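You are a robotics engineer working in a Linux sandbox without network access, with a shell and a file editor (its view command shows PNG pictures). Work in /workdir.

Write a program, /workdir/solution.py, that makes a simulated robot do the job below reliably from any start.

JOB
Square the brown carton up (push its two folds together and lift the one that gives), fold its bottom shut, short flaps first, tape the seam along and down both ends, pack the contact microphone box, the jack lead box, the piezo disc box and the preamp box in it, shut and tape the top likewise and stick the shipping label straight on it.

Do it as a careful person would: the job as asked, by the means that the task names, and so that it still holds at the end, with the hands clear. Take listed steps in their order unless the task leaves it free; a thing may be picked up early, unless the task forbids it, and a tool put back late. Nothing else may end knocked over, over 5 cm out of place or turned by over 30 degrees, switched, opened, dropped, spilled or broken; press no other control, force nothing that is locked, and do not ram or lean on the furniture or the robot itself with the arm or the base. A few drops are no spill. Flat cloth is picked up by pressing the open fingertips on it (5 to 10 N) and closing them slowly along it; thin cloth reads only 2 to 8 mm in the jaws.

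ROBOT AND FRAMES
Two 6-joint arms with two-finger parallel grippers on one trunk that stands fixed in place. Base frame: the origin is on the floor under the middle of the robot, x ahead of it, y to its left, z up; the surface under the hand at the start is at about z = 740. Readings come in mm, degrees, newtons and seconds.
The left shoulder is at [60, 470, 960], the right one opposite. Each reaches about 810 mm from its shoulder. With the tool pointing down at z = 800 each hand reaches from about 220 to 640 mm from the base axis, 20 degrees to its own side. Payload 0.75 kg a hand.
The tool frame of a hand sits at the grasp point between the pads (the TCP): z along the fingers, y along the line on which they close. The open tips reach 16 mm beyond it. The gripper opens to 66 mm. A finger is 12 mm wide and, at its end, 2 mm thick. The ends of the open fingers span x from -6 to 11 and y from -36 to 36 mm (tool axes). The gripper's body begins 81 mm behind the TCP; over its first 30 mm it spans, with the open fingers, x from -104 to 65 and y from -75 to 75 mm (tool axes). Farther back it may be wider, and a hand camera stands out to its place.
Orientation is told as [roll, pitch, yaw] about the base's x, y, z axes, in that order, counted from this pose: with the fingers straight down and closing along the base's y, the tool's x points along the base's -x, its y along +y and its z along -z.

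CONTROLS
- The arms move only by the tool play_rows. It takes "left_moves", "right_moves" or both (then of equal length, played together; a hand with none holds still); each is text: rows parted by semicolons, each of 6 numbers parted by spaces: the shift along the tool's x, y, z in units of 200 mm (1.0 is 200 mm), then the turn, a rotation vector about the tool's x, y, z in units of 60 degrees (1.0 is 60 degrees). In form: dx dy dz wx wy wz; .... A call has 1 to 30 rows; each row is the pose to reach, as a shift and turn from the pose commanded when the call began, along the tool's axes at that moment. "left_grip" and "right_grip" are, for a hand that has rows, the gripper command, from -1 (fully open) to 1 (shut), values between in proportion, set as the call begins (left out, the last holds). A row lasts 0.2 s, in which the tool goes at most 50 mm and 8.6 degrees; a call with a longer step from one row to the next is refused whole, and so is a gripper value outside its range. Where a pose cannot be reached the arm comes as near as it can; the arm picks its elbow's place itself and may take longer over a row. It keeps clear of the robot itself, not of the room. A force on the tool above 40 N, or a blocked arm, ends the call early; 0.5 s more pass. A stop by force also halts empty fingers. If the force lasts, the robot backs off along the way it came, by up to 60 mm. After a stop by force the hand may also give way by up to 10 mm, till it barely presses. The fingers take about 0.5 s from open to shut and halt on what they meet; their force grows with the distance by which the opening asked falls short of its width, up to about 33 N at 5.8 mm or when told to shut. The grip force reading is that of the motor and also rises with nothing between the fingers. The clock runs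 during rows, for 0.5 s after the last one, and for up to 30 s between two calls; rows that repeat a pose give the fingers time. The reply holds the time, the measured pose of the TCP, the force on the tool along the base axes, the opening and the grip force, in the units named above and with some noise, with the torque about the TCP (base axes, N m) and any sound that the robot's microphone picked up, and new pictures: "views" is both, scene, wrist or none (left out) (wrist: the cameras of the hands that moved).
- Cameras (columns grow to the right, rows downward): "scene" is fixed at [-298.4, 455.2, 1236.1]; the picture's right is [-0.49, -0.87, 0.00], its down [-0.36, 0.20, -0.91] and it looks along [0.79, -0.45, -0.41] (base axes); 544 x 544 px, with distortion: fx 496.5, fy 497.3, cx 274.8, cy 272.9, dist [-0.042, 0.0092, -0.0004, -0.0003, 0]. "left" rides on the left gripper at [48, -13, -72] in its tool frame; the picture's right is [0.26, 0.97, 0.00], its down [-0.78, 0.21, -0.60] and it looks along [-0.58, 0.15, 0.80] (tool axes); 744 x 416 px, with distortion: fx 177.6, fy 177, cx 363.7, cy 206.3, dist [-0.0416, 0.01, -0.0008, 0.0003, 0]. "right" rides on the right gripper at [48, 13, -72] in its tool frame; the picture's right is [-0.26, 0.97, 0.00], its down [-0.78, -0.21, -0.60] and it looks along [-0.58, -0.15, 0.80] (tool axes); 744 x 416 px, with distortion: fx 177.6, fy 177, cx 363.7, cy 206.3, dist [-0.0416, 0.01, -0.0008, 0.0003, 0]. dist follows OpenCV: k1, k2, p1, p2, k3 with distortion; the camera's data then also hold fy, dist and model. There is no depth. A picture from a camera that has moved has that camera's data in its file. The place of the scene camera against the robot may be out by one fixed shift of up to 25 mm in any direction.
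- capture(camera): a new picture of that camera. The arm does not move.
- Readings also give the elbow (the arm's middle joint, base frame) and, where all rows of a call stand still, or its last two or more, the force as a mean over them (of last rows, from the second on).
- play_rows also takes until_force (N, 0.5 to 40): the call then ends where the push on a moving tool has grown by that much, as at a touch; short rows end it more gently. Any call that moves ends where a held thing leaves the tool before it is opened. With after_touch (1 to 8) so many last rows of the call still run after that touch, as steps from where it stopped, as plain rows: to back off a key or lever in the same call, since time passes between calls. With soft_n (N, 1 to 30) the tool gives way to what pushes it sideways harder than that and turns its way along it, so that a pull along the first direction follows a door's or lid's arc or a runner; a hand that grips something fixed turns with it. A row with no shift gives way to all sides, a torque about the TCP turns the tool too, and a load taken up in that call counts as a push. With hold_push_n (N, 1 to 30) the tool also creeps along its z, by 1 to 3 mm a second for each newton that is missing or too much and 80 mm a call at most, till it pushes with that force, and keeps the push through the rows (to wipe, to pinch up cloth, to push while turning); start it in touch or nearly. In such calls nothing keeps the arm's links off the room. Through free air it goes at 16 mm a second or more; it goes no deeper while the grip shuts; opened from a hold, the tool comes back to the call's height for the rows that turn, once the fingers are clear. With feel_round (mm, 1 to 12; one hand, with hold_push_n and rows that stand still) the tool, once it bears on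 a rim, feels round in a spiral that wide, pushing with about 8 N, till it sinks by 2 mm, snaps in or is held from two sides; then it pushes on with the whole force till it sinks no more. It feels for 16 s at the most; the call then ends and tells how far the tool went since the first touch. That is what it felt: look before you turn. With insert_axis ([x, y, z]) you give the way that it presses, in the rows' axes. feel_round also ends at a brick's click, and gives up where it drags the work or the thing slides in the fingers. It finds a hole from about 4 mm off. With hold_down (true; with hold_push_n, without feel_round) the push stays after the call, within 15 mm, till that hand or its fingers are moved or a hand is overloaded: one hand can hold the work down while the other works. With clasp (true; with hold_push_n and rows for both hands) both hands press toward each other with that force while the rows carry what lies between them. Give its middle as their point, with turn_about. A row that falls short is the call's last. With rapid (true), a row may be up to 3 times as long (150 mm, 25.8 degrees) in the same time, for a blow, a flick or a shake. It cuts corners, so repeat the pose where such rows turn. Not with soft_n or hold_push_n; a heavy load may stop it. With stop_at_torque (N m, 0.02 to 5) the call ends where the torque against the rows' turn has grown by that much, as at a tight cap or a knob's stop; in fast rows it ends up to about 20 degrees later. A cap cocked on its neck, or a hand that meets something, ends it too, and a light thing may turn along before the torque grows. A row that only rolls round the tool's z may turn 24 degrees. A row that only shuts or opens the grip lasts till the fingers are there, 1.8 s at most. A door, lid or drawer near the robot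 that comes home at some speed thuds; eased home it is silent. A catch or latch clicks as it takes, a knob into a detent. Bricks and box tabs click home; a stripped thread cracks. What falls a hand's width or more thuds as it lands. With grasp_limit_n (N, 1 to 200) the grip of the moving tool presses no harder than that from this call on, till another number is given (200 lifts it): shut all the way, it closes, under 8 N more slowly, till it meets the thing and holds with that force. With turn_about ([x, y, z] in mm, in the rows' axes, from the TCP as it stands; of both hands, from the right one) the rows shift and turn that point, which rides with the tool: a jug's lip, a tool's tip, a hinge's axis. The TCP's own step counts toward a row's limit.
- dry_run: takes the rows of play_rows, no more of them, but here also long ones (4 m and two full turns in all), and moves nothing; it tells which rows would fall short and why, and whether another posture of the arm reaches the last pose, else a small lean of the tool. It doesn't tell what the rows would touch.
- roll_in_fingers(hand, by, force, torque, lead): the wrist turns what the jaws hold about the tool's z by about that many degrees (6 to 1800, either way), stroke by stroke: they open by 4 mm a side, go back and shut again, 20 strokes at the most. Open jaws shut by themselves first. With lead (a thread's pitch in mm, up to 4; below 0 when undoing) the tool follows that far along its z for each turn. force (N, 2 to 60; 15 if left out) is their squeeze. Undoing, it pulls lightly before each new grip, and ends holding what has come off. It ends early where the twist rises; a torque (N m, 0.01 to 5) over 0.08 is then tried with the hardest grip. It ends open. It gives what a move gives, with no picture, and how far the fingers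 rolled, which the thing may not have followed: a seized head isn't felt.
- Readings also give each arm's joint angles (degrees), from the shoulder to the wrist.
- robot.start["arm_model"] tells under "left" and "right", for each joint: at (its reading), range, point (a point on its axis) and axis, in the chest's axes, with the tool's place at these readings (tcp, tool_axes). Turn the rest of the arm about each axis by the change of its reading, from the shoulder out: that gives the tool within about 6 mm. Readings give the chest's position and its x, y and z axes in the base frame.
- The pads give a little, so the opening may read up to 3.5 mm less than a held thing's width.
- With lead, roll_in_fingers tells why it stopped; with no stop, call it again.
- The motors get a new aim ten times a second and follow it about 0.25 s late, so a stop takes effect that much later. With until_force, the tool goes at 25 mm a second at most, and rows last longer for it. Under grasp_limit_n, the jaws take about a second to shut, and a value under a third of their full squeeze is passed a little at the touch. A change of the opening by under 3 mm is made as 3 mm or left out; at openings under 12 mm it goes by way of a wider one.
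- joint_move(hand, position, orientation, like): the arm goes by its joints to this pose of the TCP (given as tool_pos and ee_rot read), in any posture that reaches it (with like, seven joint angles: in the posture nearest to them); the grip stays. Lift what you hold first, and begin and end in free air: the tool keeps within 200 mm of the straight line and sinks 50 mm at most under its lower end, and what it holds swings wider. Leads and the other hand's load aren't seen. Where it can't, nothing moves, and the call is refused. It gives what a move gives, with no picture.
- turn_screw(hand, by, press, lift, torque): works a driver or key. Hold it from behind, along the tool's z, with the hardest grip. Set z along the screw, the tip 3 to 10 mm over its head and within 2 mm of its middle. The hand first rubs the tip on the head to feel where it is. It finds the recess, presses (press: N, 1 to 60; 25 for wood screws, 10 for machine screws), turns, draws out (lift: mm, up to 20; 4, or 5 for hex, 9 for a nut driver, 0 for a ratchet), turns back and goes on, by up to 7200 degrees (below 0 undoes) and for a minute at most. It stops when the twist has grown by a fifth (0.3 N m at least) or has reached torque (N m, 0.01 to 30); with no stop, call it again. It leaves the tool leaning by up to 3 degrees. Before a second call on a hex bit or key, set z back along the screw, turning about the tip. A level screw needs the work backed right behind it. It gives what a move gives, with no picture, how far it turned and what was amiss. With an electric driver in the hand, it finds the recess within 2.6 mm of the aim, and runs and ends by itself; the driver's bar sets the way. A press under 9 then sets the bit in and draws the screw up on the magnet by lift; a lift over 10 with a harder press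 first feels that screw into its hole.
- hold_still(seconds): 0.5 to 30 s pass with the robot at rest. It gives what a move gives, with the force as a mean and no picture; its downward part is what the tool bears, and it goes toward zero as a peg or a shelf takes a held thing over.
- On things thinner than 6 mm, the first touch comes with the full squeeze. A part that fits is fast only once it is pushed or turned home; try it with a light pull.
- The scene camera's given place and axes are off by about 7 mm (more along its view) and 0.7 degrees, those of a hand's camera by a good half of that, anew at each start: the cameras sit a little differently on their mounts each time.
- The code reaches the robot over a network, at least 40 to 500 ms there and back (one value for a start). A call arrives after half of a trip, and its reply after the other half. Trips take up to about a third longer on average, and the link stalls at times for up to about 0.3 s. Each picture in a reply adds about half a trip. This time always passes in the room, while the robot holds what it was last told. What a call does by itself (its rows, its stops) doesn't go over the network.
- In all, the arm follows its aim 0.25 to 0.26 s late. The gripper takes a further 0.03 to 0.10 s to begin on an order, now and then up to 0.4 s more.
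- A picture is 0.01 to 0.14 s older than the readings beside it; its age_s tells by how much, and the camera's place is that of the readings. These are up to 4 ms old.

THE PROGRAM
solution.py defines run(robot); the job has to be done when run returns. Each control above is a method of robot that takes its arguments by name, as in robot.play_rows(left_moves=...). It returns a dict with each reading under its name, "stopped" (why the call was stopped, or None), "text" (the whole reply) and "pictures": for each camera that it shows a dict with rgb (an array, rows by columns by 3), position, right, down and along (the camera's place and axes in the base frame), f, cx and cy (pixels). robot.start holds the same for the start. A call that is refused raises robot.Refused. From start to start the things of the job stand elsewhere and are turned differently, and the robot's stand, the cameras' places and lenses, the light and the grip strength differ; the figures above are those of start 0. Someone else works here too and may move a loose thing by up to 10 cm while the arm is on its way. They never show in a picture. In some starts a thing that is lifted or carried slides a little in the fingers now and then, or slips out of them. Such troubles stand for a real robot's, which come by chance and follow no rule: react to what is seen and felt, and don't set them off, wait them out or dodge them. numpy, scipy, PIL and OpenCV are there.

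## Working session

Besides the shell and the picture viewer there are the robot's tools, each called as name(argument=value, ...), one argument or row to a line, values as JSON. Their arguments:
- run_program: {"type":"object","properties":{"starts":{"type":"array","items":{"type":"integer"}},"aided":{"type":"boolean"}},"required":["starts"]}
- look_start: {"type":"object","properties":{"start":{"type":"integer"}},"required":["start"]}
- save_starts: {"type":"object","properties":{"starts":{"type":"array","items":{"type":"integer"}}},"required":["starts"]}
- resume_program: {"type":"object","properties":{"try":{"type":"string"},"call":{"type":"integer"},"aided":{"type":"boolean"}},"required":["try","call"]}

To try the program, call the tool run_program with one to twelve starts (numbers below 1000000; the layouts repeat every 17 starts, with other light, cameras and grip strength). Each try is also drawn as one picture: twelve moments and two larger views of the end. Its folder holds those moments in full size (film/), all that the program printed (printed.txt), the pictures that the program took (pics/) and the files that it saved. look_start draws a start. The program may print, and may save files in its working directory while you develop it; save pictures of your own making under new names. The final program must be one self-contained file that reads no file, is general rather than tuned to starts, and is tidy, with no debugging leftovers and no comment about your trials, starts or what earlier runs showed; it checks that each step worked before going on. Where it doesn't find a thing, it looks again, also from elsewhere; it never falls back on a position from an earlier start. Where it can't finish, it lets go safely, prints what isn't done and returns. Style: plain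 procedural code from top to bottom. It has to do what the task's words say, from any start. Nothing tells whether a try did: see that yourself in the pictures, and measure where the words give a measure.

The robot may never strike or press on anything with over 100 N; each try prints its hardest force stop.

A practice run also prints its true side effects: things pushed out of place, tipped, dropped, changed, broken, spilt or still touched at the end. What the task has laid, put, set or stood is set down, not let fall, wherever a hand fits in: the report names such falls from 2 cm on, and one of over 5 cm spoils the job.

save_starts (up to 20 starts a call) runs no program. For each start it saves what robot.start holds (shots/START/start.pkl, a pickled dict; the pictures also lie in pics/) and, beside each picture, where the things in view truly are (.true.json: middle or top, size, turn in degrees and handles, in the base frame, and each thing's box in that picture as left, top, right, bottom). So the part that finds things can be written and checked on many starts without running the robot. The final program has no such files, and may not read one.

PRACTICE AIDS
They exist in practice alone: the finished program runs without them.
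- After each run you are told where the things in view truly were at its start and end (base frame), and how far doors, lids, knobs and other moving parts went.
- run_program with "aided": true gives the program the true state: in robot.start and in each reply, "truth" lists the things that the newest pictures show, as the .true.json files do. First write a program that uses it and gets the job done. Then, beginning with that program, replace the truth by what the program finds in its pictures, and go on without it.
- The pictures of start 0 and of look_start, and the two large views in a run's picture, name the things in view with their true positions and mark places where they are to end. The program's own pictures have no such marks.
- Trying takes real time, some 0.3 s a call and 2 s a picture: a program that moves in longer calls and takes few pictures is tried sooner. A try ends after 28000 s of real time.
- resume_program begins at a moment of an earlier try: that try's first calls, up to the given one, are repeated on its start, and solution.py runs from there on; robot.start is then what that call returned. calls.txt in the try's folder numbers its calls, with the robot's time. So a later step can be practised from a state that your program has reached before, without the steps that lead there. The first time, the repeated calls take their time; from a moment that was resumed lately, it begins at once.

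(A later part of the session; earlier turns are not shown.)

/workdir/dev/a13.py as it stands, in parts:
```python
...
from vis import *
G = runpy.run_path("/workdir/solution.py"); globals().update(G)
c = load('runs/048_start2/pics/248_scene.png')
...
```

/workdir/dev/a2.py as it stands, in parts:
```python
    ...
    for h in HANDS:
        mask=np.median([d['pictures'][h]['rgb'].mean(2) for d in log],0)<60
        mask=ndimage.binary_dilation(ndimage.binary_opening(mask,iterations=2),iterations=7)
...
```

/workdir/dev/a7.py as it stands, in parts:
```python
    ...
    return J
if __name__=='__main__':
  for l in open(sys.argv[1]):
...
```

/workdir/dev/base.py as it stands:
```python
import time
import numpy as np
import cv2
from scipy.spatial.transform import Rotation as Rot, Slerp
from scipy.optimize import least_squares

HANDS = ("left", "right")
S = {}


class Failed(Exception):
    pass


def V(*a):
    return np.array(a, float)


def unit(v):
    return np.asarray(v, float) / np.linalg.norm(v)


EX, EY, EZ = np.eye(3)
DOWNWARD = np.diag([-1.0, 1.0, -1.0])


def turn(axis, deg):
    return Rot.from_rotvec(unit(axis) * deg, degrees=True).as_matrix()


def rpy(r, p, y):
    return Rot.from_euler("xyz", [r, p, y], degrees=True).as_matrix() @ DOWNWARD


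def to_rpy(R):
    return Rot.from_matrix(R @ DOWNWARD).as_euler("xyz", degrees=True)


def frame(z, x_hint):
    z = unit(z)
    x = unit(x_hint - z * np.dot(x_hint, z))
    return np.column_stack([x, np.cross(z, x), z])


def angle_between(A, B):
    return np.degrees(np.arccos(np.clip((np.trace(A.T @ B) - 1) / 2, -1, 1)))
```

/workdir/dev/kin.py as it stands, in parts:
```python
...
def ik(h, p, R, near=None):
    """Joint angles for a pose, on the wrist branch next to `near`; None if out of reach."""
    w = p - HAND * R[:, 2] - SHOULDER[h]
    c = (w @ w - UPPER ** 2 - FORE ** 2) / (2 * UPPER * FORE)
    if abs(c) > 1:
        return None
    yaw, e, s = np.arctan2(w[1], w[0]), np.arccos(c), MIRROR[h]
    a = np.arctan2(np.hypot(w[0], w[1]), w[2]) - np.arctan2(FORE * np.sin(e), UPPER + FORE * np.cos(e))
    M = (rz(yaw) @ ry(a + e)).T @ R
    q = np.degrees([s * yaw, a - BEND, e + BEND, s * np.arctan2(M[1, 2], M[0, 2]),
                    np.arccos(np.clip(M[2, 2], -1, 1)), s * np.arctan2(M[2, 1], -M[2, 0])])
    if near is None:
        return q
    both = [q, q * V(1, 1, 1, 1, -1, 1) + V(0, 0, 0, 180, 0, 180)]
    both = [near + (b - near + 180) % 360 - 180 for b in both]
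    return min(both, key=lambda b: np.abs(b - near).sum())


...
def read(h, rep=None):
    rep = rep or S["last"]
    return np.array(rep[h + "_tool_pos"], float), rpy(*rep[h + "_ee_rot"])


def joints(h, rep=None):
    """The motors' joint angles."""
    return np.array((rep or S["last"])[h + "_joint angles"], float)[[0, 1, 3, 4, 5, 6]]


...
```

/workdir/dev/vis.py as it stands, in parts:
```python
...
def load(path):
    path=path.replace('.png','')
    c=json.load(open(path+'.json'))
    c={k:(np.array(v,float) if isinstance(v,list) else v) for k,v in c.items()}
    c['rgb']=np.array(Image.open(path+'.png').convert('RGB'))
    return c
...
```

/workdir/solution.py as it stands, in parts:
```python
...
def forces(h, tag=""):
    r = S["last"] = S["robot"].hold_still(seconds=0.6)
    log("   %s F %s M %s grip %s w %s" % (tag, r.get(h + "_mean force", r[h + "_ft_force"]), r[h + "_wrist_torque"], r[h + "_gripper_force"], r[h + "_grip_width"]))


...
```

```bash
mkdir -p /workdir/src && cd /workdir/src && cat > 1base.py <<'E'
"""Square up, tape, pack, shut and label the brown carton with two arms.

Lengths are in mm, angles in degrees and forces in N, in the robot's base frame. A pose is (position, axes).
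"""
import cv2
import numpy as np
from scipy.optimize import least_squares
from scipy.spatial.transform import Rotation, Slerp

HANDS = ("left", "right")
SIDE = {"left": 1.0, "right": -1.0}
TABLE = 740.0
S = {}
WORLD = {}


class Failed(Exception):
    """A step did not work."""


# ---------------------------------------------------------------- geometry

def V(*a):
    return np.array(a, float)


EX, EY, EZ = np.eye(3)
ZERO = np.zeros(3)


def sind(a):
    return np.sin(np.radians(a))


def cosd(a):
    return np.cos(np.radians(a))


def norm(v):
    return float(np.linalg.norm(v))


def unit(v):
    return v / norm(v)


def wrap(a, period=360):
    return (a + period / 2) % period - period / 2


def heading(a):
    return V(cosd(a), sind(a), 0)


def bearing(v):
    return np.degrees(np.arctan2(v[1], v[0]))


def level(p, z=0.0):
    return V(p[0], p[1], z)


def spin(vector):
    return Rotation.from_rotvec(vector, degrees=True).as_matrix()


def about_z(a):
    c, s = cosd(a), sind(a)
    return np.array([[c, -s, 0], [s, c, 0], [0, 0, 1]])


def about_y(a):
    c, s = cosd(a), sind(a)
    return np.array([[c, 0, s], [0, 1, 0], [-s, 0, c]])


def frame(z, x_hint):
    z = unit(z)
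    x = unit(x_hint - z * (x_hint @ z))
    return np.column_stack([x, np.cross(z, x), z])


def angle_between(A, B):
    return np.degrees(np.arccos(np.clip((np.trace(A.T @ B) - 1) / 2, -1, 1)))


def shifted(pose, by):
    return pose[0] + by, pose[1]


def tip(p, R):
    """The tool pose that puts the fingertips at p."""
    return p - 16 * R[:, 2], R


def between(keys, n):
    """n even steps from each row of keys to the next."""
    keys = np.array(keys, float)
    return [a + (b - a) * t for a, b in zip(keys, keys[1:]) for t in np.arange(1, n + 1) / n]


def steps(a, b, mm, deg):
    return max(1, int(np.ceil(max(norm(b[0] - a[0]) / mm, angle_between(a[1], b[1]) / deg))))


def line(a, b, shares):
    turns = Slerp([0, 1], Rotation.from_matrix([a[1], b[1]]))(shares).as_matrix()
    return [(a[0] + (b[0] - a[0]) * t, R) for t, R in zip(shares, turns)]


def evenly(n):
    return np.arange(1, n + 1) / n


def eased(n):
    """Shares of a way of n steps, with a gentle start and end."""
    speeds = np.r_[0.4, np.ones(max(n - 1, 1)), 0.5, 0.2]
    return np.minimum(np.cumsum(speeds) / speeds.sum(), 1)


E
cat > 2arm.py <<'E'
# ---------------------------------------------------------------- the arms

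UPPER, FORE, HAND, BEND = 305.9, 300.0, 199.8, 11.31
LIMITS = np.array([[-170, 170], [-100, 68], [18, 174], [-170, 170], [-101, 122], [-169, 169]])
FRICTION = V(0.15, 0.55, 0.45, 0.3, 0.33, 0.3)
STIFFNESS = V(1.25, 4.0, 3.4, 1.3, 1.0, 0.3)
DOWNWARD = np.diag([-1.0, 1.0, -1.0])


def shoulder(h):
    return V(60, 470 * SIDE[h], 960)


def chain(h, q):
    """Elbow, wrist, TCP and tool axes for six joint angles."""
    s = -SIDE[h]
    A = about_z(s * q[0])
    elbow = shoulder(h) + UPPER * A @ V(sind(q[1] + BEND), 0, cosd(q[1] + BEND))
    B = A @ about_y(q[1] + q[2])
    wrist = elbow + FORE * B[:, 2]
    R = B @ about_z(s * q[3]) @ about_y(q[4]) @ about_z(s * q[5])
    return elbow, wrist, wrist + HAND * R[:, 2], R


def fk(h, q):
    return chain(h, q)[2:]


def allowed(h, q):
    motors = q - S["offset"][h]
    return bool(np.all(motors > LIMITS[:, 0]) and np.all(motors < LIMITS[:, 1]))


def branches(h, pose):
    """The joint angles for a pose with the wrist bent either way; none if it is out of reach."""
    p, R = pose
    w, s = p - HAND * R[:, 2] - shoulder(h), -SIDE[h]
    c = (w @ w - UPPER ** 2 - FORE ** 2) / (2 * UPPER * FORE)
    if abs(c) > 1:
        return []
    e = np.degrees(np.arccos(c))
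    a = bearing((w[2], norm(w[:2]))) - bearing((UPPER + FORE * c, FORE * sind(e)))
    M = (about_z(bearing(w)) @ about_y(a + e)).T @ R
    q = V(s * bearing(w), a - BEND, e + BEND, s * bearing(M[:, 2]),
          np.degrees(np.arccos(np.clip(M[2, 2], -1, 1))), s * bearing((-M[2, 0], M[2, 1])))
    return [q, wrap(q * V(1, 1, 1, 1, -1, 1) + V(0, 0, 0, 180, 0, 180))]


def ik(h, pose, near):
    """The allowed joint angles for a pose that lie next to `near`, or None."""
    q = min((near + wrap(b - near) for b in branches(h, pose)), key=lambda b: np.abs(b - near).sum(), default=None)
    return q if q is not None and allowed(h, q) else None


def follow(h, path, q):
    """Joint angles along a path of poses, from q on; None if the arm cannot follow it."""
    plan = []
    for pose in path:
        q = ik(h, pose, q)
        if q is None:
            return None
        plan.append(q)
    return plan


def posture(h, poses):
    """The handiest joint angles at the first pose from which straight moves lead through the others, or None."""
    path = [pose for a, b in zip(poses, poses[1:]) for pose in line(a, b, evenly(steps(a, b, 25, 8)))]
    good = [q for q in branches(h, poses[0]) if allowed(h, q) and follow(h, path, q) is not None]
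    return min(good, key=lambda q: np.abs(q - S["q"][h]).sum() + 2 * abs(q[3]), default=None)


def yielding(h, q, force, point):
    """By how much the joints give way when a point of the tool exerts a force."""
    if not force.any():
        return np.zeros(6)
    p, R = fk(h, q)
    shifts = np.array([a - p + (A - R) @ point for a, A in (fk(h, q + d) for d in np.eye(6) * 0.01)])
    return shifts @ force / 1000 / np.radians(0.01) / STIFFNESS


def motors(h):
    return np.array(S["last"][h + "_joint angles"], float)[[0, 1, 3, 4, 5, 6]]


def reading(h):
    turns = Rotation.from_euler("xyz", S["last"][h + "_ee_rot"], degrees=True)
    return np.array(S["last"][h + "_tool_pos"], float), turns.as_matrix() @ DOWNWARD


def where(h):
    """The tool's pose, corrected by the calibrated joint offsets."""
    return fk(h, motors(h) + S["offset"][h])


def aim(h):
    return fk(h, S["q"][h])


def opening(h):
    return S["last"][h + "_grip_width"]


def resync(h):
    """Take the measured pose as the commanded one, as the robot does after a stop."""
    S["command"][h], S["q"][h] = reading(h), motors(h) + S["offset"][h]
    S["way"][h], S["trim"][h], S["push"][h] = np.zeros(6), np.zeros(6), ZERO
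    S["anchored"][h] = False


def anchor(h):
    """In free air: command the pose outright, so that the relative rows start from a known one."""
    resync(h)
    try:
        S["last"] = S["robot"].joint_move(hand=h, position=list(S["last"][h + "_tool_pos"]),
                                          orientation=list(S["last"][h + "_ee_rot"]),
                                          like=list(S["last"][h + "_joint angles"]))
        S["anchored"][h] = True
    except S["robot"].Refused:
        pass


def begin(robot):
    S.clear()
    WORLD.clear()
    S.update(robot=robot, last=robot.start, heard="", command={}, q={}, way={}, trim={}, push={}, anchored={},
             offset={h: np.zeros(6) for h in HANDS}, mount={c: np.zeros(6) for c in HANDS + ("scene",)},
             contact={h: 16 * EZ for h in HANDS}, load={h: (ZERO, ZERO) for h in HANDS},
             held={h: np.zeros((0, 4)) for h in HANDS})
    for h in HANDS:
        resync(h)


def drive(plans, grips=None, push=None, **options):
    """Play plans of joint angles (equal in length), with friction, load and the wanted pushes fed forward.

    Tells whether they ran to their end.
    """
    poses = {h: [S["command"][h]] for h in plans}
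    for h, plan in plans.items():
        before, after = S["push"][h], (push or {}).get(h, S["push"][h])
        for q, share in zip(plan, evenly(len(plan))):
            S["way"][h] = np.clip(S["way"][h] + (q - S["q"][h]) / 0.15, -1, 1)
            S["q"][h], S["push"][h] = q, before + (after - before) * share
            lead = FRICTION * S["way"][h] + S["trim"][h]
            lead += yielding(h, q, S["push"][h], S["contact"][h]) + yielding(h, q, *S["load"][h])
            poses[h].append(fk(h, q - S["offset"][h] + lead))
    parts = np.max([[steps(a, b, 48, 8.3) for a, b in zip(path, path[1:])] for path in poses.values()], axis=0)
    rows = {h: [row for a, b, n in zip(path, path[1:], parts) for row in line(a, b, evenly(n))]
            for h, path in poses.items()}
    options.update({h + "_grip": float(np.clip(1 - width / 33, -1, 1)) for h, width in (grips or {}).items()})
    for part in np.array_split(np.arange(parts.sum()), np.ceil(parts.sum() / 30)):
        for h in plans:
            p0, R0 = S["command"][h]
            moves = [np.r_[R0.T @ (p - p0) / 200, Rotation.from_matrix(R0.T @ R).as_rotvec(degrees=True) / 60]
                     for p, R in rows[h][part[0]:part[-1] + 1]]
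            options[h + "_moves"] = ";".join(" ".join("%.5f" % v for v in move) for move in moves)
            S["command"][h] = rows[h][part[-1]]
        reply = S["last"] = S["robot"].play_rows(**options)
        S["heard"] += " ".join(text for text in reply["text"].splitlines() if text.startswith("heard"))
        after_call(plans, part[-1] == parts.sum() - 1)  #dbg
        if reply["stopped"] or "measured one" in reply["text"]:
            for h in plans:
                resync(h)
            return False
    return True


def play(paths, grips=None, **options):
    """Run paths of tool poses, equal in length."""
    plans = {h: follow(h, path, S["q"][h]) for h, path in paths.items()}
    for h, plan in plans.items():
        if plan is None:
            raise Failed("the %s arm cannot reach %s" % (h, np.round(paths[h][-1][0])))
    return drive(plans, grips, **options)


def go(goals, mm=20, grips=None, **options):
    """Straight moves of one or both hands, by about so many mm a row."""
    shares = eased(max(steps(aim(h), goal, mm, 6) for h, goal in goals.items()))
    return play({h: line(aim(h), goal, shares) for h, goal in goals.items()}, grips, **options)


def stay(hands, rows=3, grips=None, **options):
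    return drive({h: [S["q"][h]] * rows for h in hands}, grips, **options)


def grip(hands, width, rows=3, **options):
    return stay(hands, rows, {h: width for h in hands}, **options)


E
cat > 3shapes.py <<'E'
# ---------------------------------------------------------------- shapes of things

def prism(outline, height):
    """An upright convex prism: its faces' planes, points along its edges and points on its faces."""
    n = len(outline)
    ring = np.c_[outline, np.zeros(n)]
    sides = np.roll(ring, -1, axis=0) - ring
    normals = np.vstack([np.cross(sides, EZ) / np.linalg.norm(sides, axis=1)[:, None], -EZ, EZ])
    lift = height / 2 * EZ
    edges = [(ring[i] + s * lift, sides[i], i, n + (s > 0)) for i in range(n) for s in (-1, 1)]
    edges += [(ring[i] - lift, 2 * lift, i, (i - 1) % n) for i in range(n)]
    marks = [(start + t * way, unit(way), (a, b)) for start, way, a, b in edges if norm(way) > 5
             for t in np.linspace(0, 1, 2 * int(norm(way) // 9 + 1) + 1)[1::2]]
    points, ways, faces = map(np.array, zip(*marks))
    return dict(normals=normals, reach=np.r_[np.sum(normals[:n] * ring, axis=1), height / 2, height / 2],
                points=points, ways=ways, faces=faces, body=np.vstack([0.8 * points[::3], 0.4 * points[1::6]]))


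def block(x, y, z):
    return prism(V((-x, -y), (x, -y), (x, y), (-x, y)) / 2, z)


def drum(radius, height):
    return prism(np.array([radius * heading(a)[:2] for a in range(0, 360, 15)]), height)


LONG, SHORT, DEEP, FLAP, CARD = 210.0, 150.0, 96.0, 76.0, 3.5
WALLS = (block(LONG, CARD, DEEP), block(SHORT, CARD, DEEP - 8))
FLAPS = (block(LONG - 4, CARD, FLAP), block(SHORT - 4, CARD, FLAP))
BOXES = {"contact microphone box": (78, 52, 36), "jack lead box": (84, 50, 32),
         "piezo disc box": (62, 48, 28), "preamp box": (66, 46, 34)}
BOX_SHAPES = {name: block(*size) for name, size in BOXES.items()}
ROLL, HUB, HANDLE = drum(54, 48), drum(36, 56), block(120, 22, 30)
LABEL = block(114, 76, 0.2)


def carton_parts(c):
    """The carton's panels. Its sides count back, left, front, right; flaps are shut at 90 and open at 0."""
    R = about_z(c["phi"]) @ spin(EX * (c["tilt"] - 90))
    z = c["z"] if c["tilt"] else TABLE + CARD + SHORT / 2 * sind(c["theta"])
    middle, a, b = V(c["x"], c["y"], z), LONG / 2 * EX, SHORT / 2 * heading(c["theta"])
    parts = []
    for i, (to_wall, along) in enumerate(((-b, a), (a, b), (b, -a), (-a, -b))):
        along = unit(along)
        out = np.cross(along, EZ)
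        wall = to_wall + CARD / 2 * out
        parts.append((WALLS[i % 2], middle + R @ wall, R @ np.column_stack([along, -out, EZ])))
        for up, angle in ((EZ, c["upper%d" % i]), (-EZ, c["lower"])):
            way = up * cosd(angle) - out * sind(angle)
            hinge = wall + up * (DEEP / 2 - 4 * (i % 2))
            parts.append((FLAPS[i % 2], middle + R @ (hinge + FLAP / 2 * way),
                          R @ np.column_stack([along, np.cross(way, along), way])))
    return parts


def pose_of(thing):
    return V(thing["x"], thing["y"], thing["z"]), about_z(thing["phi"]) @ spin(V(thing["roll"], thing["pitch"], 0))


def parts_of(name, thing):
    """The solids that make up a thing, each as (shape, position, axes)."""
    if name == "carton":
        return carton_parts(thing)
    p, R = pose_of(thing)
    if name == "gun":
        return [(ROLL, p, R), (HUB, p, R), (HANDLE, p + R @ V(-128.5, -24.8, 0), R)]
    return [(LABEL if name == "label" else BOX_SHAPES[name], p, R)]


def planes(parts):
    """The faces of all the parts as normals and offsets, and where each part's faces begin."""
    normals = [shape["normals"] @ R.T for shape, p, R in parts]
    offsets = [shape["reach"] + n @ p for (shape, p, R), n in zip(parts, normals)]
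    return np.vstack(normals), np.concatenate(offsets), np.cumsum([0] + [len(n) for n in normals[:-1]])


E
cat > 4route.py <<'E'
# ---------------------------------------------------------------- moves through free air

FINGER_BALLS = V((0, 2, 12, 6), (2, 6, -2, 9), (4, 11, -20, 13), (6, 13, -43, 16), (6, 13, -68, 17))
HAND_BALLS = V(*[(0, y, -96, 26) for y in (-56, -28, 0, 28, 56)], (-83, 0, -104, 32), (-45, 0, -110, 20),
               (30, 0, -100, 20), (0, 0, -135, 38), (0, 0, -170, 36), (0, 0, -200, 40))
FIXTURES = [(block(3000, 3000, 100), V(0, 0, TABLE - 50), np.eye(3)), (block(550, 1400, 200), V(-100, 0, 738), np.eye(3)),
            (drum(85, 250), V(60, 470, 920), np.eye(3)), (drum(85, 250), V(60, -470, 920), np.eye(3))]
CLEARANCE = 18


def camera_place(h):
    return V(48, -13 * SIDE[h], -72)


def balls(h, q, width=None):
    """Balls (x, y, z, radius) that cover a hand, what it holds and its arm."""
    elbow, wrist, p, R = chain(h, q)
    finger = FINGER_BALLS + V(0, (opening(h) if width is None else width) / 2, 0, 0)
    hand = np.vstack([finger, finger * V(1, -1, 1, 1), HAND_BALLS, np.r_[camera_place(h), 22], S["held"][h]])
    arm = [np.r_[a + (b - a) * t, 42] for a, b in ((wrist, elbow), (elbow, shoulder(h))) for t in (0.15, 0.35, 0.55, 0.75)]
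    return np.vstack([np.c_[p + hand[:, :3] @ R.T, hand[:, 3]], arm[:6]])


def obstacles(without=()):
    parts = FIXTURES + S.get("props", [])
    return planes(parts + [part for name in WORLD if name not in without for part in parts_of(name, WORLD[name])])


def gaps(ours, solids):
    """The distance from a set of balls to each of the solids."""
    normals, offsets, firsts = solids
    return (np.maximum.reduceat(ours[:, :3] @ normals.T - offsets, firsts, axis=1) - ours[:, 3:]).min(axis=0)


def apart(ours, theirs):
    return (np.linalg.norm(ours[:, None, :3] - theirs[:, :3], axis=2) - ours[:, 3:] - theirs[:, 3]).min()


def other(h):
    return HANDS[h == "left"]


def joint_steps(h, a, b):
    poses = [fk(h, a + (b - a) * t) for t in np.linspace(0, 1, 9)]
    return max(int(np.abs(b - a).max() / 8) + 1, *(steps(u, v, 36 / 8, 7 / 8) for u, v in zip(poses, poses[1:])))


def route(h, goal, width, beside):
    """Joint angles along a free way to the goal, while the other arm stands at `beside`; None if there is none."""
    solids, theirs, start = obstacles(), balls(other(h), beside), S["q"][h]

    def room(q):
        ours = balls(h, q, width)
        return np.r_[gaps(ours, solids), apart(ours, theirs) - 10]

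    need = np.minimum(np.minimum(room(start), room(goal)), CLEARANCE) - 2
    chance = np.random.default_rng(0)
    for attempt in range(400):
        stops = [start, goal]
        if attempt:
            size = 30 + min(attempt, 200)
            stops[1:1] = [ik(h, shifted(fk(h, q), size * (0.6 * chance.normal(size=3) + EZ)), q) for q in stops]
            if any(q is None for q in stops):
                continue
            stops[1:3] = [q + chance.normal(size=6) * attempt / 12 for q in stops[1:3]]
        plan = [a + (b - a) * t for a, b in zip(stops, stops[1:]) for t in eased(joint_steps(h, a, b))]
        if all(allowed(h, q) and np.all(room(q) >= need) for q in plan):
            return plan
    return None


def swing(goals, grips=None):
    """Take one or both arms through free air to the given joint angles."""
    grips = grips or {}
    for h in goals:
        if goals[h] is None:
            raise Failed("the %s arm has no posture for the next step" % h)
        if not S["anchored"][h]:
            anchor(h)
        S["trim"][h], S["push"][h] = np.zeros(6), ZERO
    widths = {h: max(opening(h), grips.get(h, 0)) for h in HANDS}
    turns = None
    if len(goals) == 2:
        plans = {h: route(h, goals[h], widths[h], goals[other(h)]) for h in HANDS}
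        if all(plans.values()):
            n = max(map(len, plans.values()))
            plans = {h: plan + plan[-1:] * (n - len(plan)) for h, plan in plans.items()}
            room = [apart(*(balls(h, plans[h][i], widths[h]) for h in HANDS)) for i in range(n)]
            turns = [plans] if min(room) >= min(room[0], room[-1], 2 * CLEARANCE) - 2 else None
    for order in (list(goals), list(goals)[::-1]):
        if turns is None:
            besides = (S["q"][other(order[0])], goals[order[0]])
            turns = [{h: route(h, goals[h], widths[h], beside)} for h, beside in zip(order, besides)]
            turns = turns if all(plan for plans in turns for plan in plans.values()) else None
    if turns is None:
        raise Failed("no free way for the arms")
    for plans in turns:
        drive(plans, {h: grips[h] for h in plans if h in grips})
    for h in goals:
        if np.abs(motors(h) + S["offset"][h] - goals[h]).max() > 8:
            resync(h)
            raise Failed("the %s arm did not get where it was sent" % h)


def reach(paths, grips=None):
    """Swing to the first pose of each path, in a posture that serves the whole path."""
    swing({h: posture(h, path) for h, path in paths.items()}, grips)


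def viewpoint(h, eye, target, roll=0):
    """The tool pose with its camera at `eye` and `target` in the half of the picture that the fingers leave free."""
    home = unit(level(shoulder(h) - eye)) - 0.5 * EZ
    R = frame(target - eye, home) @ about_z(roll) @ frame(V(-0.22, 0.06 * SIDE[h], 1), EX).T
    return eye - R @ camera_place(h), R


E
cat > dbg.py <<'E'
# ---------------------------------------------------------------- dev only
import json, pickle, glob, os, time


def log(s):
    with open("log.txt", "a") as f:
        f.write(s + "\n")


def after_call(plans, last):
    rep = S["last"]
    extra = [l for l in rep["text"].split("\n") if not l.startswith(("time_s", "left_", "right_", "chest", "truth", "picture", "scene")) and "joints allow" not in l]
    if any(extra) and extra != S.get("said"):
        log("   !! %.1f " % rep["time_s"] + " / ".join(extra)[:260])
    S["said"] = extra
    if last:
        with open("servo.jsonl", "a") as f:
            for h, plan in plans.items():
                qm = motors(h)
                qc = min((qm + wrap(b - qm) for b in branches(h, S["command"][h])), key=lambda b: np.abs(b - qm).sum(), default=qm)
                f.write(json.dumps(dict(h=h, t=rep["time_s"], plan=np.round(np.array(plan[-8:]) - S["offset"][h], 3).tolist(), qc=qc.tolist(), qm=qm.tolist(), way=S["way"][h].tolist(), push=S["push"][h].tolist(), F=rep[h + "_ft_force"], anchored=S["anchored"][h], stop=rep["stopped"])) + "\n")


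def show(tag="", hands=HANDS):
    r = S["last"]
    s = "%s t=%.1f" % (tag, r["time_s"])
    for h in hands:
        p = where(h)[0]
        s += " | %s %s off %s F %s w %.1f" % (h[0], np.round(p).astype(int).tolist(), np.round(p - aim(h)[0]).astype(int).tolist(), np.round(r[h + "_ft_force"]).astype(int).tolist(), r[h + "_grip_width"])
    log(s.replace(", ", ","))


E
cat > ../dev/f1.py <<'E'
STANDPOINTS = ((0, 130, 290, 0), (-90, 190, 220, -50), (60, 150, 230, 70), (20, 260, 190, 20), (-130, 130, 260, 95),
               (-40, 110, 215, -90), (90, 220, 250, -30), (-150, 220, 190, 45), (-30, 170, 330, 125))

def run(robot):
    begin(robot)
    T = {t["name"]: t for t in robot.start["truth"]}
    X, Y = T["brown carton left wall"]["centre"][:2]
    WORLD["carton"] = dict(x=X, y=Y - 105, z=0, phi=90, theta=2, tilt=0, lower=0, upper0=0, upper1=0, upper2=0, upper3=0)
    c = V(X, Y - 105, TABLE)
    S["props"] = [(block(200, 480, 520), c + 335 * EX, np.eye(3)), (block(500, 1300, 160), c, np.eye(3))]
    shots = []
    def keep(cams):
        for cam in cams:
            r = robot.capture(camera=cam)
            shots.append(dict(cam=cam, pic=r["pictures"][cam], motors={h: motors(h) for h in HANDS}, width={h: opening(h) for h in HANDS}, truth=r.get("truth")))
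    if "pictures" in robot.start: keep(("scene", "left", "right"))
    for x, y, z, roll in STANDPOINTS:
        goals = {h: posture(h, [viewpoint(h, c + V(x, y * SIDE[h], z), c + 30 * SIDE[h] * EY, roll * SIDE[h])]) for h in HANDS}
        log(str({h: None if q is None else q.round() for h, q in goals.items()}))
        swing({h: q for h, q in goals.items() if q is not None}); show("at")
        keep(HANDS)
    for eyes in (((-40, 400, 300), (0, 380, 0), (-60, -250, 280), (0, -270, 30)), ((-120, 330, 250), (0, 380, 0), (-110, -380, 260), (-10, -430, 70)), ((30, 480, 260), (20, 380, 0), (20, -450, 290), (-10, -380, 50))):
        swing({h: posture(h, [viewpoint(h, c + V(*e), c + V(*t))]) for h, e, t in zip(HANDS, eyes[::2], eyes[1::2])}); show("at")
        keep(HANDS)
    keep(["scene"])
    pickle.dump(shots, open("shots.pkl", "wb"))
E
cat > ../mk.sh <<'E'
#!/bin/bash
# dev build: ./mk.sh [extra dev files]; the numbered src files, dbg.py, then the extras
cd /workdir/src && cat [1-9]*.py dbg.py $(for f in "$@"; do echo ../dev/$f; done) > ../solution.py && python3 -m py_compile ../solution.py
E
cat > ../dev/mock.py <<'E'
"""Kinematic dry run of solution.py: python3 mock.py START"""
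import sys, os, pickle, glob, json, numpy as np
os.makedirs("/tmp/mock", exist_ok=True); os.chdir("/tmp/mock")
for f in glob.glob("*"):
    if os.path.isfile(f): os.remove(f)
exec(open("/workdir/solution.py").read())
def to_rpy(R): return Rotation.from_matrix(R @ DOWNWARD).as_euler("xyz", degrees=True)
def true_things(s):
    T = {}
    for c in ("scene", "left", "right"):
        for t in json.load(open(f"/workdir/shots/{s}/pics/000_{c}.true.json"))["things"]: T[t["name"]] = t
    return T
class Mock:
    class Refused(Exception): pass
    def __init__(s, start):
        st = pickle.load(open("/workdir/shots/%s/start.pkl" % start, "rb"))
        s.q = {h: np.array(st[h + "_joint angles"], float)[[0, 1, 3, 4, 5, 6]] for h in HANDS}
        s.t, s.w, s.calls = 0, {h: 66.0 for h in HANDS}, 0
        s.cmd = {h: fk(h, s.q[h]) for h in HANDS}
        s.start = dict(s.rep(), truth=list(true_things(start).values())); del s.start["pictures"]
    def rep(s):
        r = dict(time_s=s.t, stopped=None, text="", truth=[], pictures={c: None for c in HANDS + ("scene",)})
        for h in HANDS:
            p, R = fk(h, s.q[h])
            r.update({h + "_tool_pos": p.tolist(), h + "_ee_rot": to_rpy(R).tolist(), h + "_joint angles": np.insert(s.q[h], 2, 0).tolist(),
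                      h + "_ft_force": [0, 0, 0], h + "_wrist_torque": [0, 0, 0], h + "_grip_width": s.w[h], h + "_gripper_force": 0})
        return r
    def joint_move(s, hand, **k): s.cmd[hand] = fk(hand, s.q[hand]); return s.rep()
    def play_rows(s, **k):
        s.calls += 1
        rows = {h: np.array([[float(v) for v in r.split()] for r in k[h + "_moves"].split(";")]) for h in HANDS if h + "_moves" in k}
        base = dict(s.cmd); n = len(next(iter(rows.values()))); assert n <= 30
        for h in HANDS:
            if h + "_grip" in k: assert h in rows; s.w[h] = 33 * (1 - k[h + "_grip"])
        for i in range(n):
            for h, R in rows.items():
                p0, R0 = base[h]
                pose = (p0 + R0 @ R[i, :3] * 200, R0 @ spin(R[i, 3:] * 60))
                mm, deg = norm(pose[0] - s.cmd[h][0]), angle_between(pose[1], s.cmd[h][1])
                if mm > 50 or deg > 8.6: print("call", s.calls, h, "row", i, "too long", round(mm), round(deg, 1))
                s.cmd[h] = pose
                q = min((s.q[h] + wrap(b - s.q[h]) for b in branches(h, pose)), key=lambda b: np.abs(b - s.q[h]).sum(), default=None)
                if q is None: print("call", s.calls, h, "row", i, "out of reach")
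                else: s.q[h] = q
        s.t += 0.2 * n + 0.6
        return s.rep()
    def hold_still(s, seconds): s.t += seconds; return s.rep()
    def capture(s, camera): return s.rep()
if __name__ == "__main__":
    for start in sys.argv[1:]:
        robot = Mock(start); t0 = time.time()
        run(robot)
        print("mock", start, "ok:", robot.calls, "calls, t=%.0f, cpu %.1f" % (robot.t, time.time() - t0))
E
cd .. && mkdir -p old && cp dev/e*.py dev/kin.py dev/base.py dev/dbg.py old/ && ./mk.sh f1.py && python3 dev/mock.py 2 10 16 && grep -v '^at' /tmp/mock/log.txt | cut -c1-160 | sed 's/array//g; s/  */ /g'
```

```text
Traceback (most recent call last):
  File "/workdir/dev/mock.py", line 52, in <module>
    run(robot)
    ~~~^^^^^^^
  File "<string>", line 555, in run
  File "<string>", line 479, in swing
IndexError: list index out of range
```

```bash
cd /workdir && cut -c1-160 /tmp/mock/log.txt | sed 's/array//g; s/  */ /g'; cat > dev/a16.py <<'E'
exec(open("/workdir/solution.py").read())
np.set_printoptions(precision=0,suppress=True,linewidth=200)
S.update(offset={h:np.zeros(6) for h in HANDS},q={h:V(30,10,90,0,60,0) for h in HANDS})
for h,c in(("left",V(475,-20,740)),("left",V(425,-120,740)),("right",V(475,-20,740))):
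  for x,y,z,roll in STANDPOINTS:
    P=viewpoint(h,c+V(x,y*SIDE[h],z),c+30*SIDE[h]*EY,roll*SIDE[h])
    print(h,(x,y,z,roll),P[0],branches(h,P)[:1])
E
python3 dev/a16.py
```

```text
{'left': None, 'right': None}
left (0, 130, 290, 0) [503.  68. 959.] []
left (-90, 190, 220, -50) [440. 137. 901.] [array([ 30.,  21., 102.,  50.,  41.,  -3.])]
left (60, 150, 230, 70) [512.  66. 916.] []
left (20, 260, 190, 20) [514. 162. 894.] [array([ 20.,  43.,  67.,  45.,  76., -58.])]
left (-130, 130, 260, 95) [359.  58. 931.] [array([ 64.,  19.,  96., -37.,  46., -56.])]
left (-40, 110, 215, -90) [467.  89. 873.] [array([35., 34., 83., 33., 47., 57.])]
left (90, 220, 250, -30) [574. 150. 919.] []
left (-150, 220, 190, 45) [366. 127. 903.] [array([ 50.,   8., 122., -22.,  11., -18.])]
left (-30, 170, 330, 125) [423. 105. 999.] [array([  45.,   16.,   84.,    0.,   57., -121.])]
left (0, 130, 290, 0) [450. -36. 960.] []
left (-90, 190, 220, -50) [391.  32. 905.] [array([46., 25., 93., 37., 36., 10.])]
left (60, 150, 230, 70) [457. -33. 916.] []
left (20, 260, 190, 20) [460.  60. 897.] [array([ 33.,  41.,  69.,  45.,  66., -56.])]
left (-130, 130, 260, 95) [305. -38. 928.] [array([ 75.,  32.,  77., -38.,  56., -59.])]
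left (-40, 110, 215, -90) [421. -14. 875.] [array([47., 41., 68., 25., 50., 66.])]
left (90, 220, 250, -30) [524.  46. 921.] []
left (-150, 220, 190, 45) [309.  25. 900.] [array([ 68.,  17., 109., -53.,  23.,  11.])]
left (-30, 170, 330, 125) [371.  10. 996.] [array([  58.,   23.,   74.,   -5.,   58., -117.])]
right (0, 130, 290, 0) [ 504. -109.  958.] []
right (-90, 190, 220, -50) [ 440. -179.  899.] [array([ 24.,  18., 108.,  53.,  42.,  -8.])]
right (60, 150, 230, 70) [ 513. -105.  915.] [array([ 33.,  59.,  24.,  18.,  99., -81.])]
right (20, 260, 190, 20) [ 515. -203.  893.] [array([ 15.,  41.,  71.,  45.,  78., -60.])]
right (-130, 130, 260, 95) [360. -98. 932.] [array([ 61.,  14., 104., -37.,  43., -54.])]
right (-40, 110, 215, -90) [ 465. -129.  873.] [array([31., 29., 90., 36., 46., 53.])]
right (90, 220, 250, -30) [ 574. -191.  918.] []
right (-150, 220, 190, 45) [ 368. -168.  904.] [array([ 44.,   3., 128.,   5.,   9., -45.])]
right (-30, 170, 330, 125) [ 423. -143.  999.] [array([  41.,   11.,   90.,    2.,   56., -122.])]
```

```bash
cd /workdir && python3 - <<'E'
s=open('src/4route.py').read()
i=s.index('def viewpoint')
s=s[:i]+'''def viewpoint(h, target, distance, azimuth=0, elevation=70, roll=0):
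    """Joint angles for a look at the target, from as near the wanted direction as the arm can get.

    The azimuth counts from the arm's shoulder toward the far side of the table.
    """
    home, solids = bearing(shoulder(h) - target), obstacles()
    for lower, share, more in ((a, b, c) for b in (1, 0.5, 0) for c in (0, 50, 100) for a in range(0, 36, 5)):
        up = elevation - lower
        away = heading(home - SIDE[h] * azimuth * share) * cosd(up) + EZ * sind(up)
        R = frame(-away, heading(home) - 0.5 * EZ) @ about_z(roll * SIDE[h] * share) @ frame(V(-0.22, 0.06 * SIDE[h], 1), EX).T
        q = posture(h, [(target + (distance + more) * away - R @ camera_place(h), R)])
        if q is not None and q[2] > 35 and gaps(balls(h, q, 66), solids).min() > CLEARANCE:
            return q
    return None


'''
open('src/4route.py','w').write(s)
s=open('dev/f1.py').read()
s='''STANDPOINTS = ((280, 0, 70, 0), (250, -50, 55, -40), (270, 55, 60, 70), (300, 25, 42, -80), (250, -30, 50, 110),
               (270, 70, 50, 0), (280, -60, 60, 40), (210, 0, 62, -110), (330, 10, 38, 25))

'''+s[s.index('def run'):]
s=s.replace('for x, y, z, roll in STANDPOINTS','for view in STANDPOINTS').replace('posture(h, [viewpoint(h, c + V(x, y * SIDE[h], z), c + 30 * SIDE[h] * EY, roll * SIDE[h])])','viewpoint(h, c + 50 * SIDE[h] * EY, *view)')
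i=s.index('    for eyes'); j=s.index('    keep(["scene"])')
s=s[:i]+'''    for views in ((((0, 380, 0), 330, 0, 75, 0), ((0, -260, 30), 280, -30, 75, 0)), (((0, 380, 0), 300, -70, 55, 0), ((-10, -410, 70), 220, -40, 70, 0)), (((0, 380, 0), 300, 70, 55, 0), ((0, -330, 50), 280, 60, 55, 0))):
        swing({h: viewpoint(h, c + V(*view[0]), *view[1:]) for h, view in zip(HANDS, views)}); show("at")
        keep(HANDS)
'''+s[j:]
open('dev/f1.py','w').write(s)
E
./mk.sh f1.py && python3 dev/mock.py 2 10 16 && grep -v '^at' /tmp/mock/log.txt | cut -c1-160 | sed 's/array//g; s/  */ /g'
```

```text
mock 2 ok: 21 calls, t=89, cpu 1.4
mock 10 ok: 19 calls, t=78, cpu 1.7
mock 16 ok: 19 calls, t=83, cpu 1.3
{'left': ([42., 28., 76., 4., 64., -4.]), 'right': ([44., 39., 56., 4., 78., -3.])}
{'left': ([ 57., 31., 79., -22., 58., 68.]), 'right': ([ 64., 32., 85., -37., 53., 83.])}
{'left': ([ 27., 32., 78., 29., 63., -106.]), 'right': ([ 35., 38., 62., 16., 72., -91.])}
{'left': ([ 7., 16., 119., 71., 58., -12.]), 'right': ([ 9., 17., 116., 71., 57., -11.])}
{'left': ([ 74., 23., 104., -60., 56., -36.]), 'right': ([ 75., 25., 100., -59., 56., -38.])}
{'left': ([ 24., 30., 84., 36., 61., -44.]), 'right': ([ 24., 31., 86., 43., 59., -51.])}
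{'left': ([ 69., 56., 38., -37., 96., -2.]), 'right': ([ 60., 29., 79., -24., 61., 10.])}
{'left': ([ 35., 15., 113., 42., 24., 63.]), 'right': ([ 37., 17., 109., 40., 25., 66.])}
{'left': ([ 34., -1., 129., 43., 19., -72.]), 'right': ([ 36., 2., 126., 41., 19., -70.])}
{'left': ([52., 48., 38., 4., 86., -2.]), 'right': ([39., 17., 92., 4., 64., -5.])}
{'left': ([ 66., 40., 64., -20., 64., 64.]), 'right': ([ 57., 16., 105., -25., 50., 76.])}
{'left': ([ 44., 46., 47., 15., 79., -89.]), 'right': ([ 29., 18., 95., 18., 60., -98.])}
{'left': ([ 20., 21., 111., 71., 56., -7.]), 'right': ([ -7., 6., 134., 67., 63., -21.])}
{'left': ([ 81., 29., 93., -58., 56., -42.]), 'right': ([ 80., 12., 122., -61., 57., -25.])}
{'left': ([ 36., 38., 70., 34., 65., -38.]), 'right': ([ 16., 44., 62., 33., 92., -47.])}
{'left': ([ 66., 40., 57., -18., 74., 1.]), 'right': ([ 71., 36., 77., -36., 84., 12.])}
{'left': ([ 46., 22., 102., 36., 27., 71.]), 'right': ([ 29., 2., 132., 55., 22., 47.])}
{'left': ([ 45., 6., 120., 38., 20., -66.]), 'right': ([ 27., -17., 146., 49., 21., -82.])}
{'left': ([46., 45., 44., 4., 84., -3.]), 'right': ([40., 30., 70., 4., 72., -4.])}
{'left': ([ 59., 38., 67., -20., 63., 65.]), 'right': ([ 55., 27., 86., -23., 56., 70.])}
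{'left': ([ 38., 43., 52., 15., 77., -89.]), 'right': ([ 31., 30., 75., 16., 67., -93.])}
{'left': ([ 13., 20., 112., 71., 56., -8.]), 'right': ([ 2., 13., 123., 70., 59., -15.])}
{'left': ([ 75., 28., 95., -58., 56., -41.]), 'right': ([ 74., 21., 108., -60., 56., -33.])}
{'left': ([ 29., 36., 73., 34., 64., -39.]), 'right': ([ 21., 27., 90., 37., 59., -46.])}
{'left': ([ 59., 38., 61., -18., 72., 1.]), 'right': ([ 62., 51., 41., -28., 96., -9.])}
{'left': ([ 39., 21., 104., 37., 26., 70.]), 'right': ([ 32., 12., 117., 45., 23., 60.])}
{'left': ([ 39., 5., 122., 39., 20., -67.]), 'right': ([ 31., -4., 133., 45., 19., -75.])}
```

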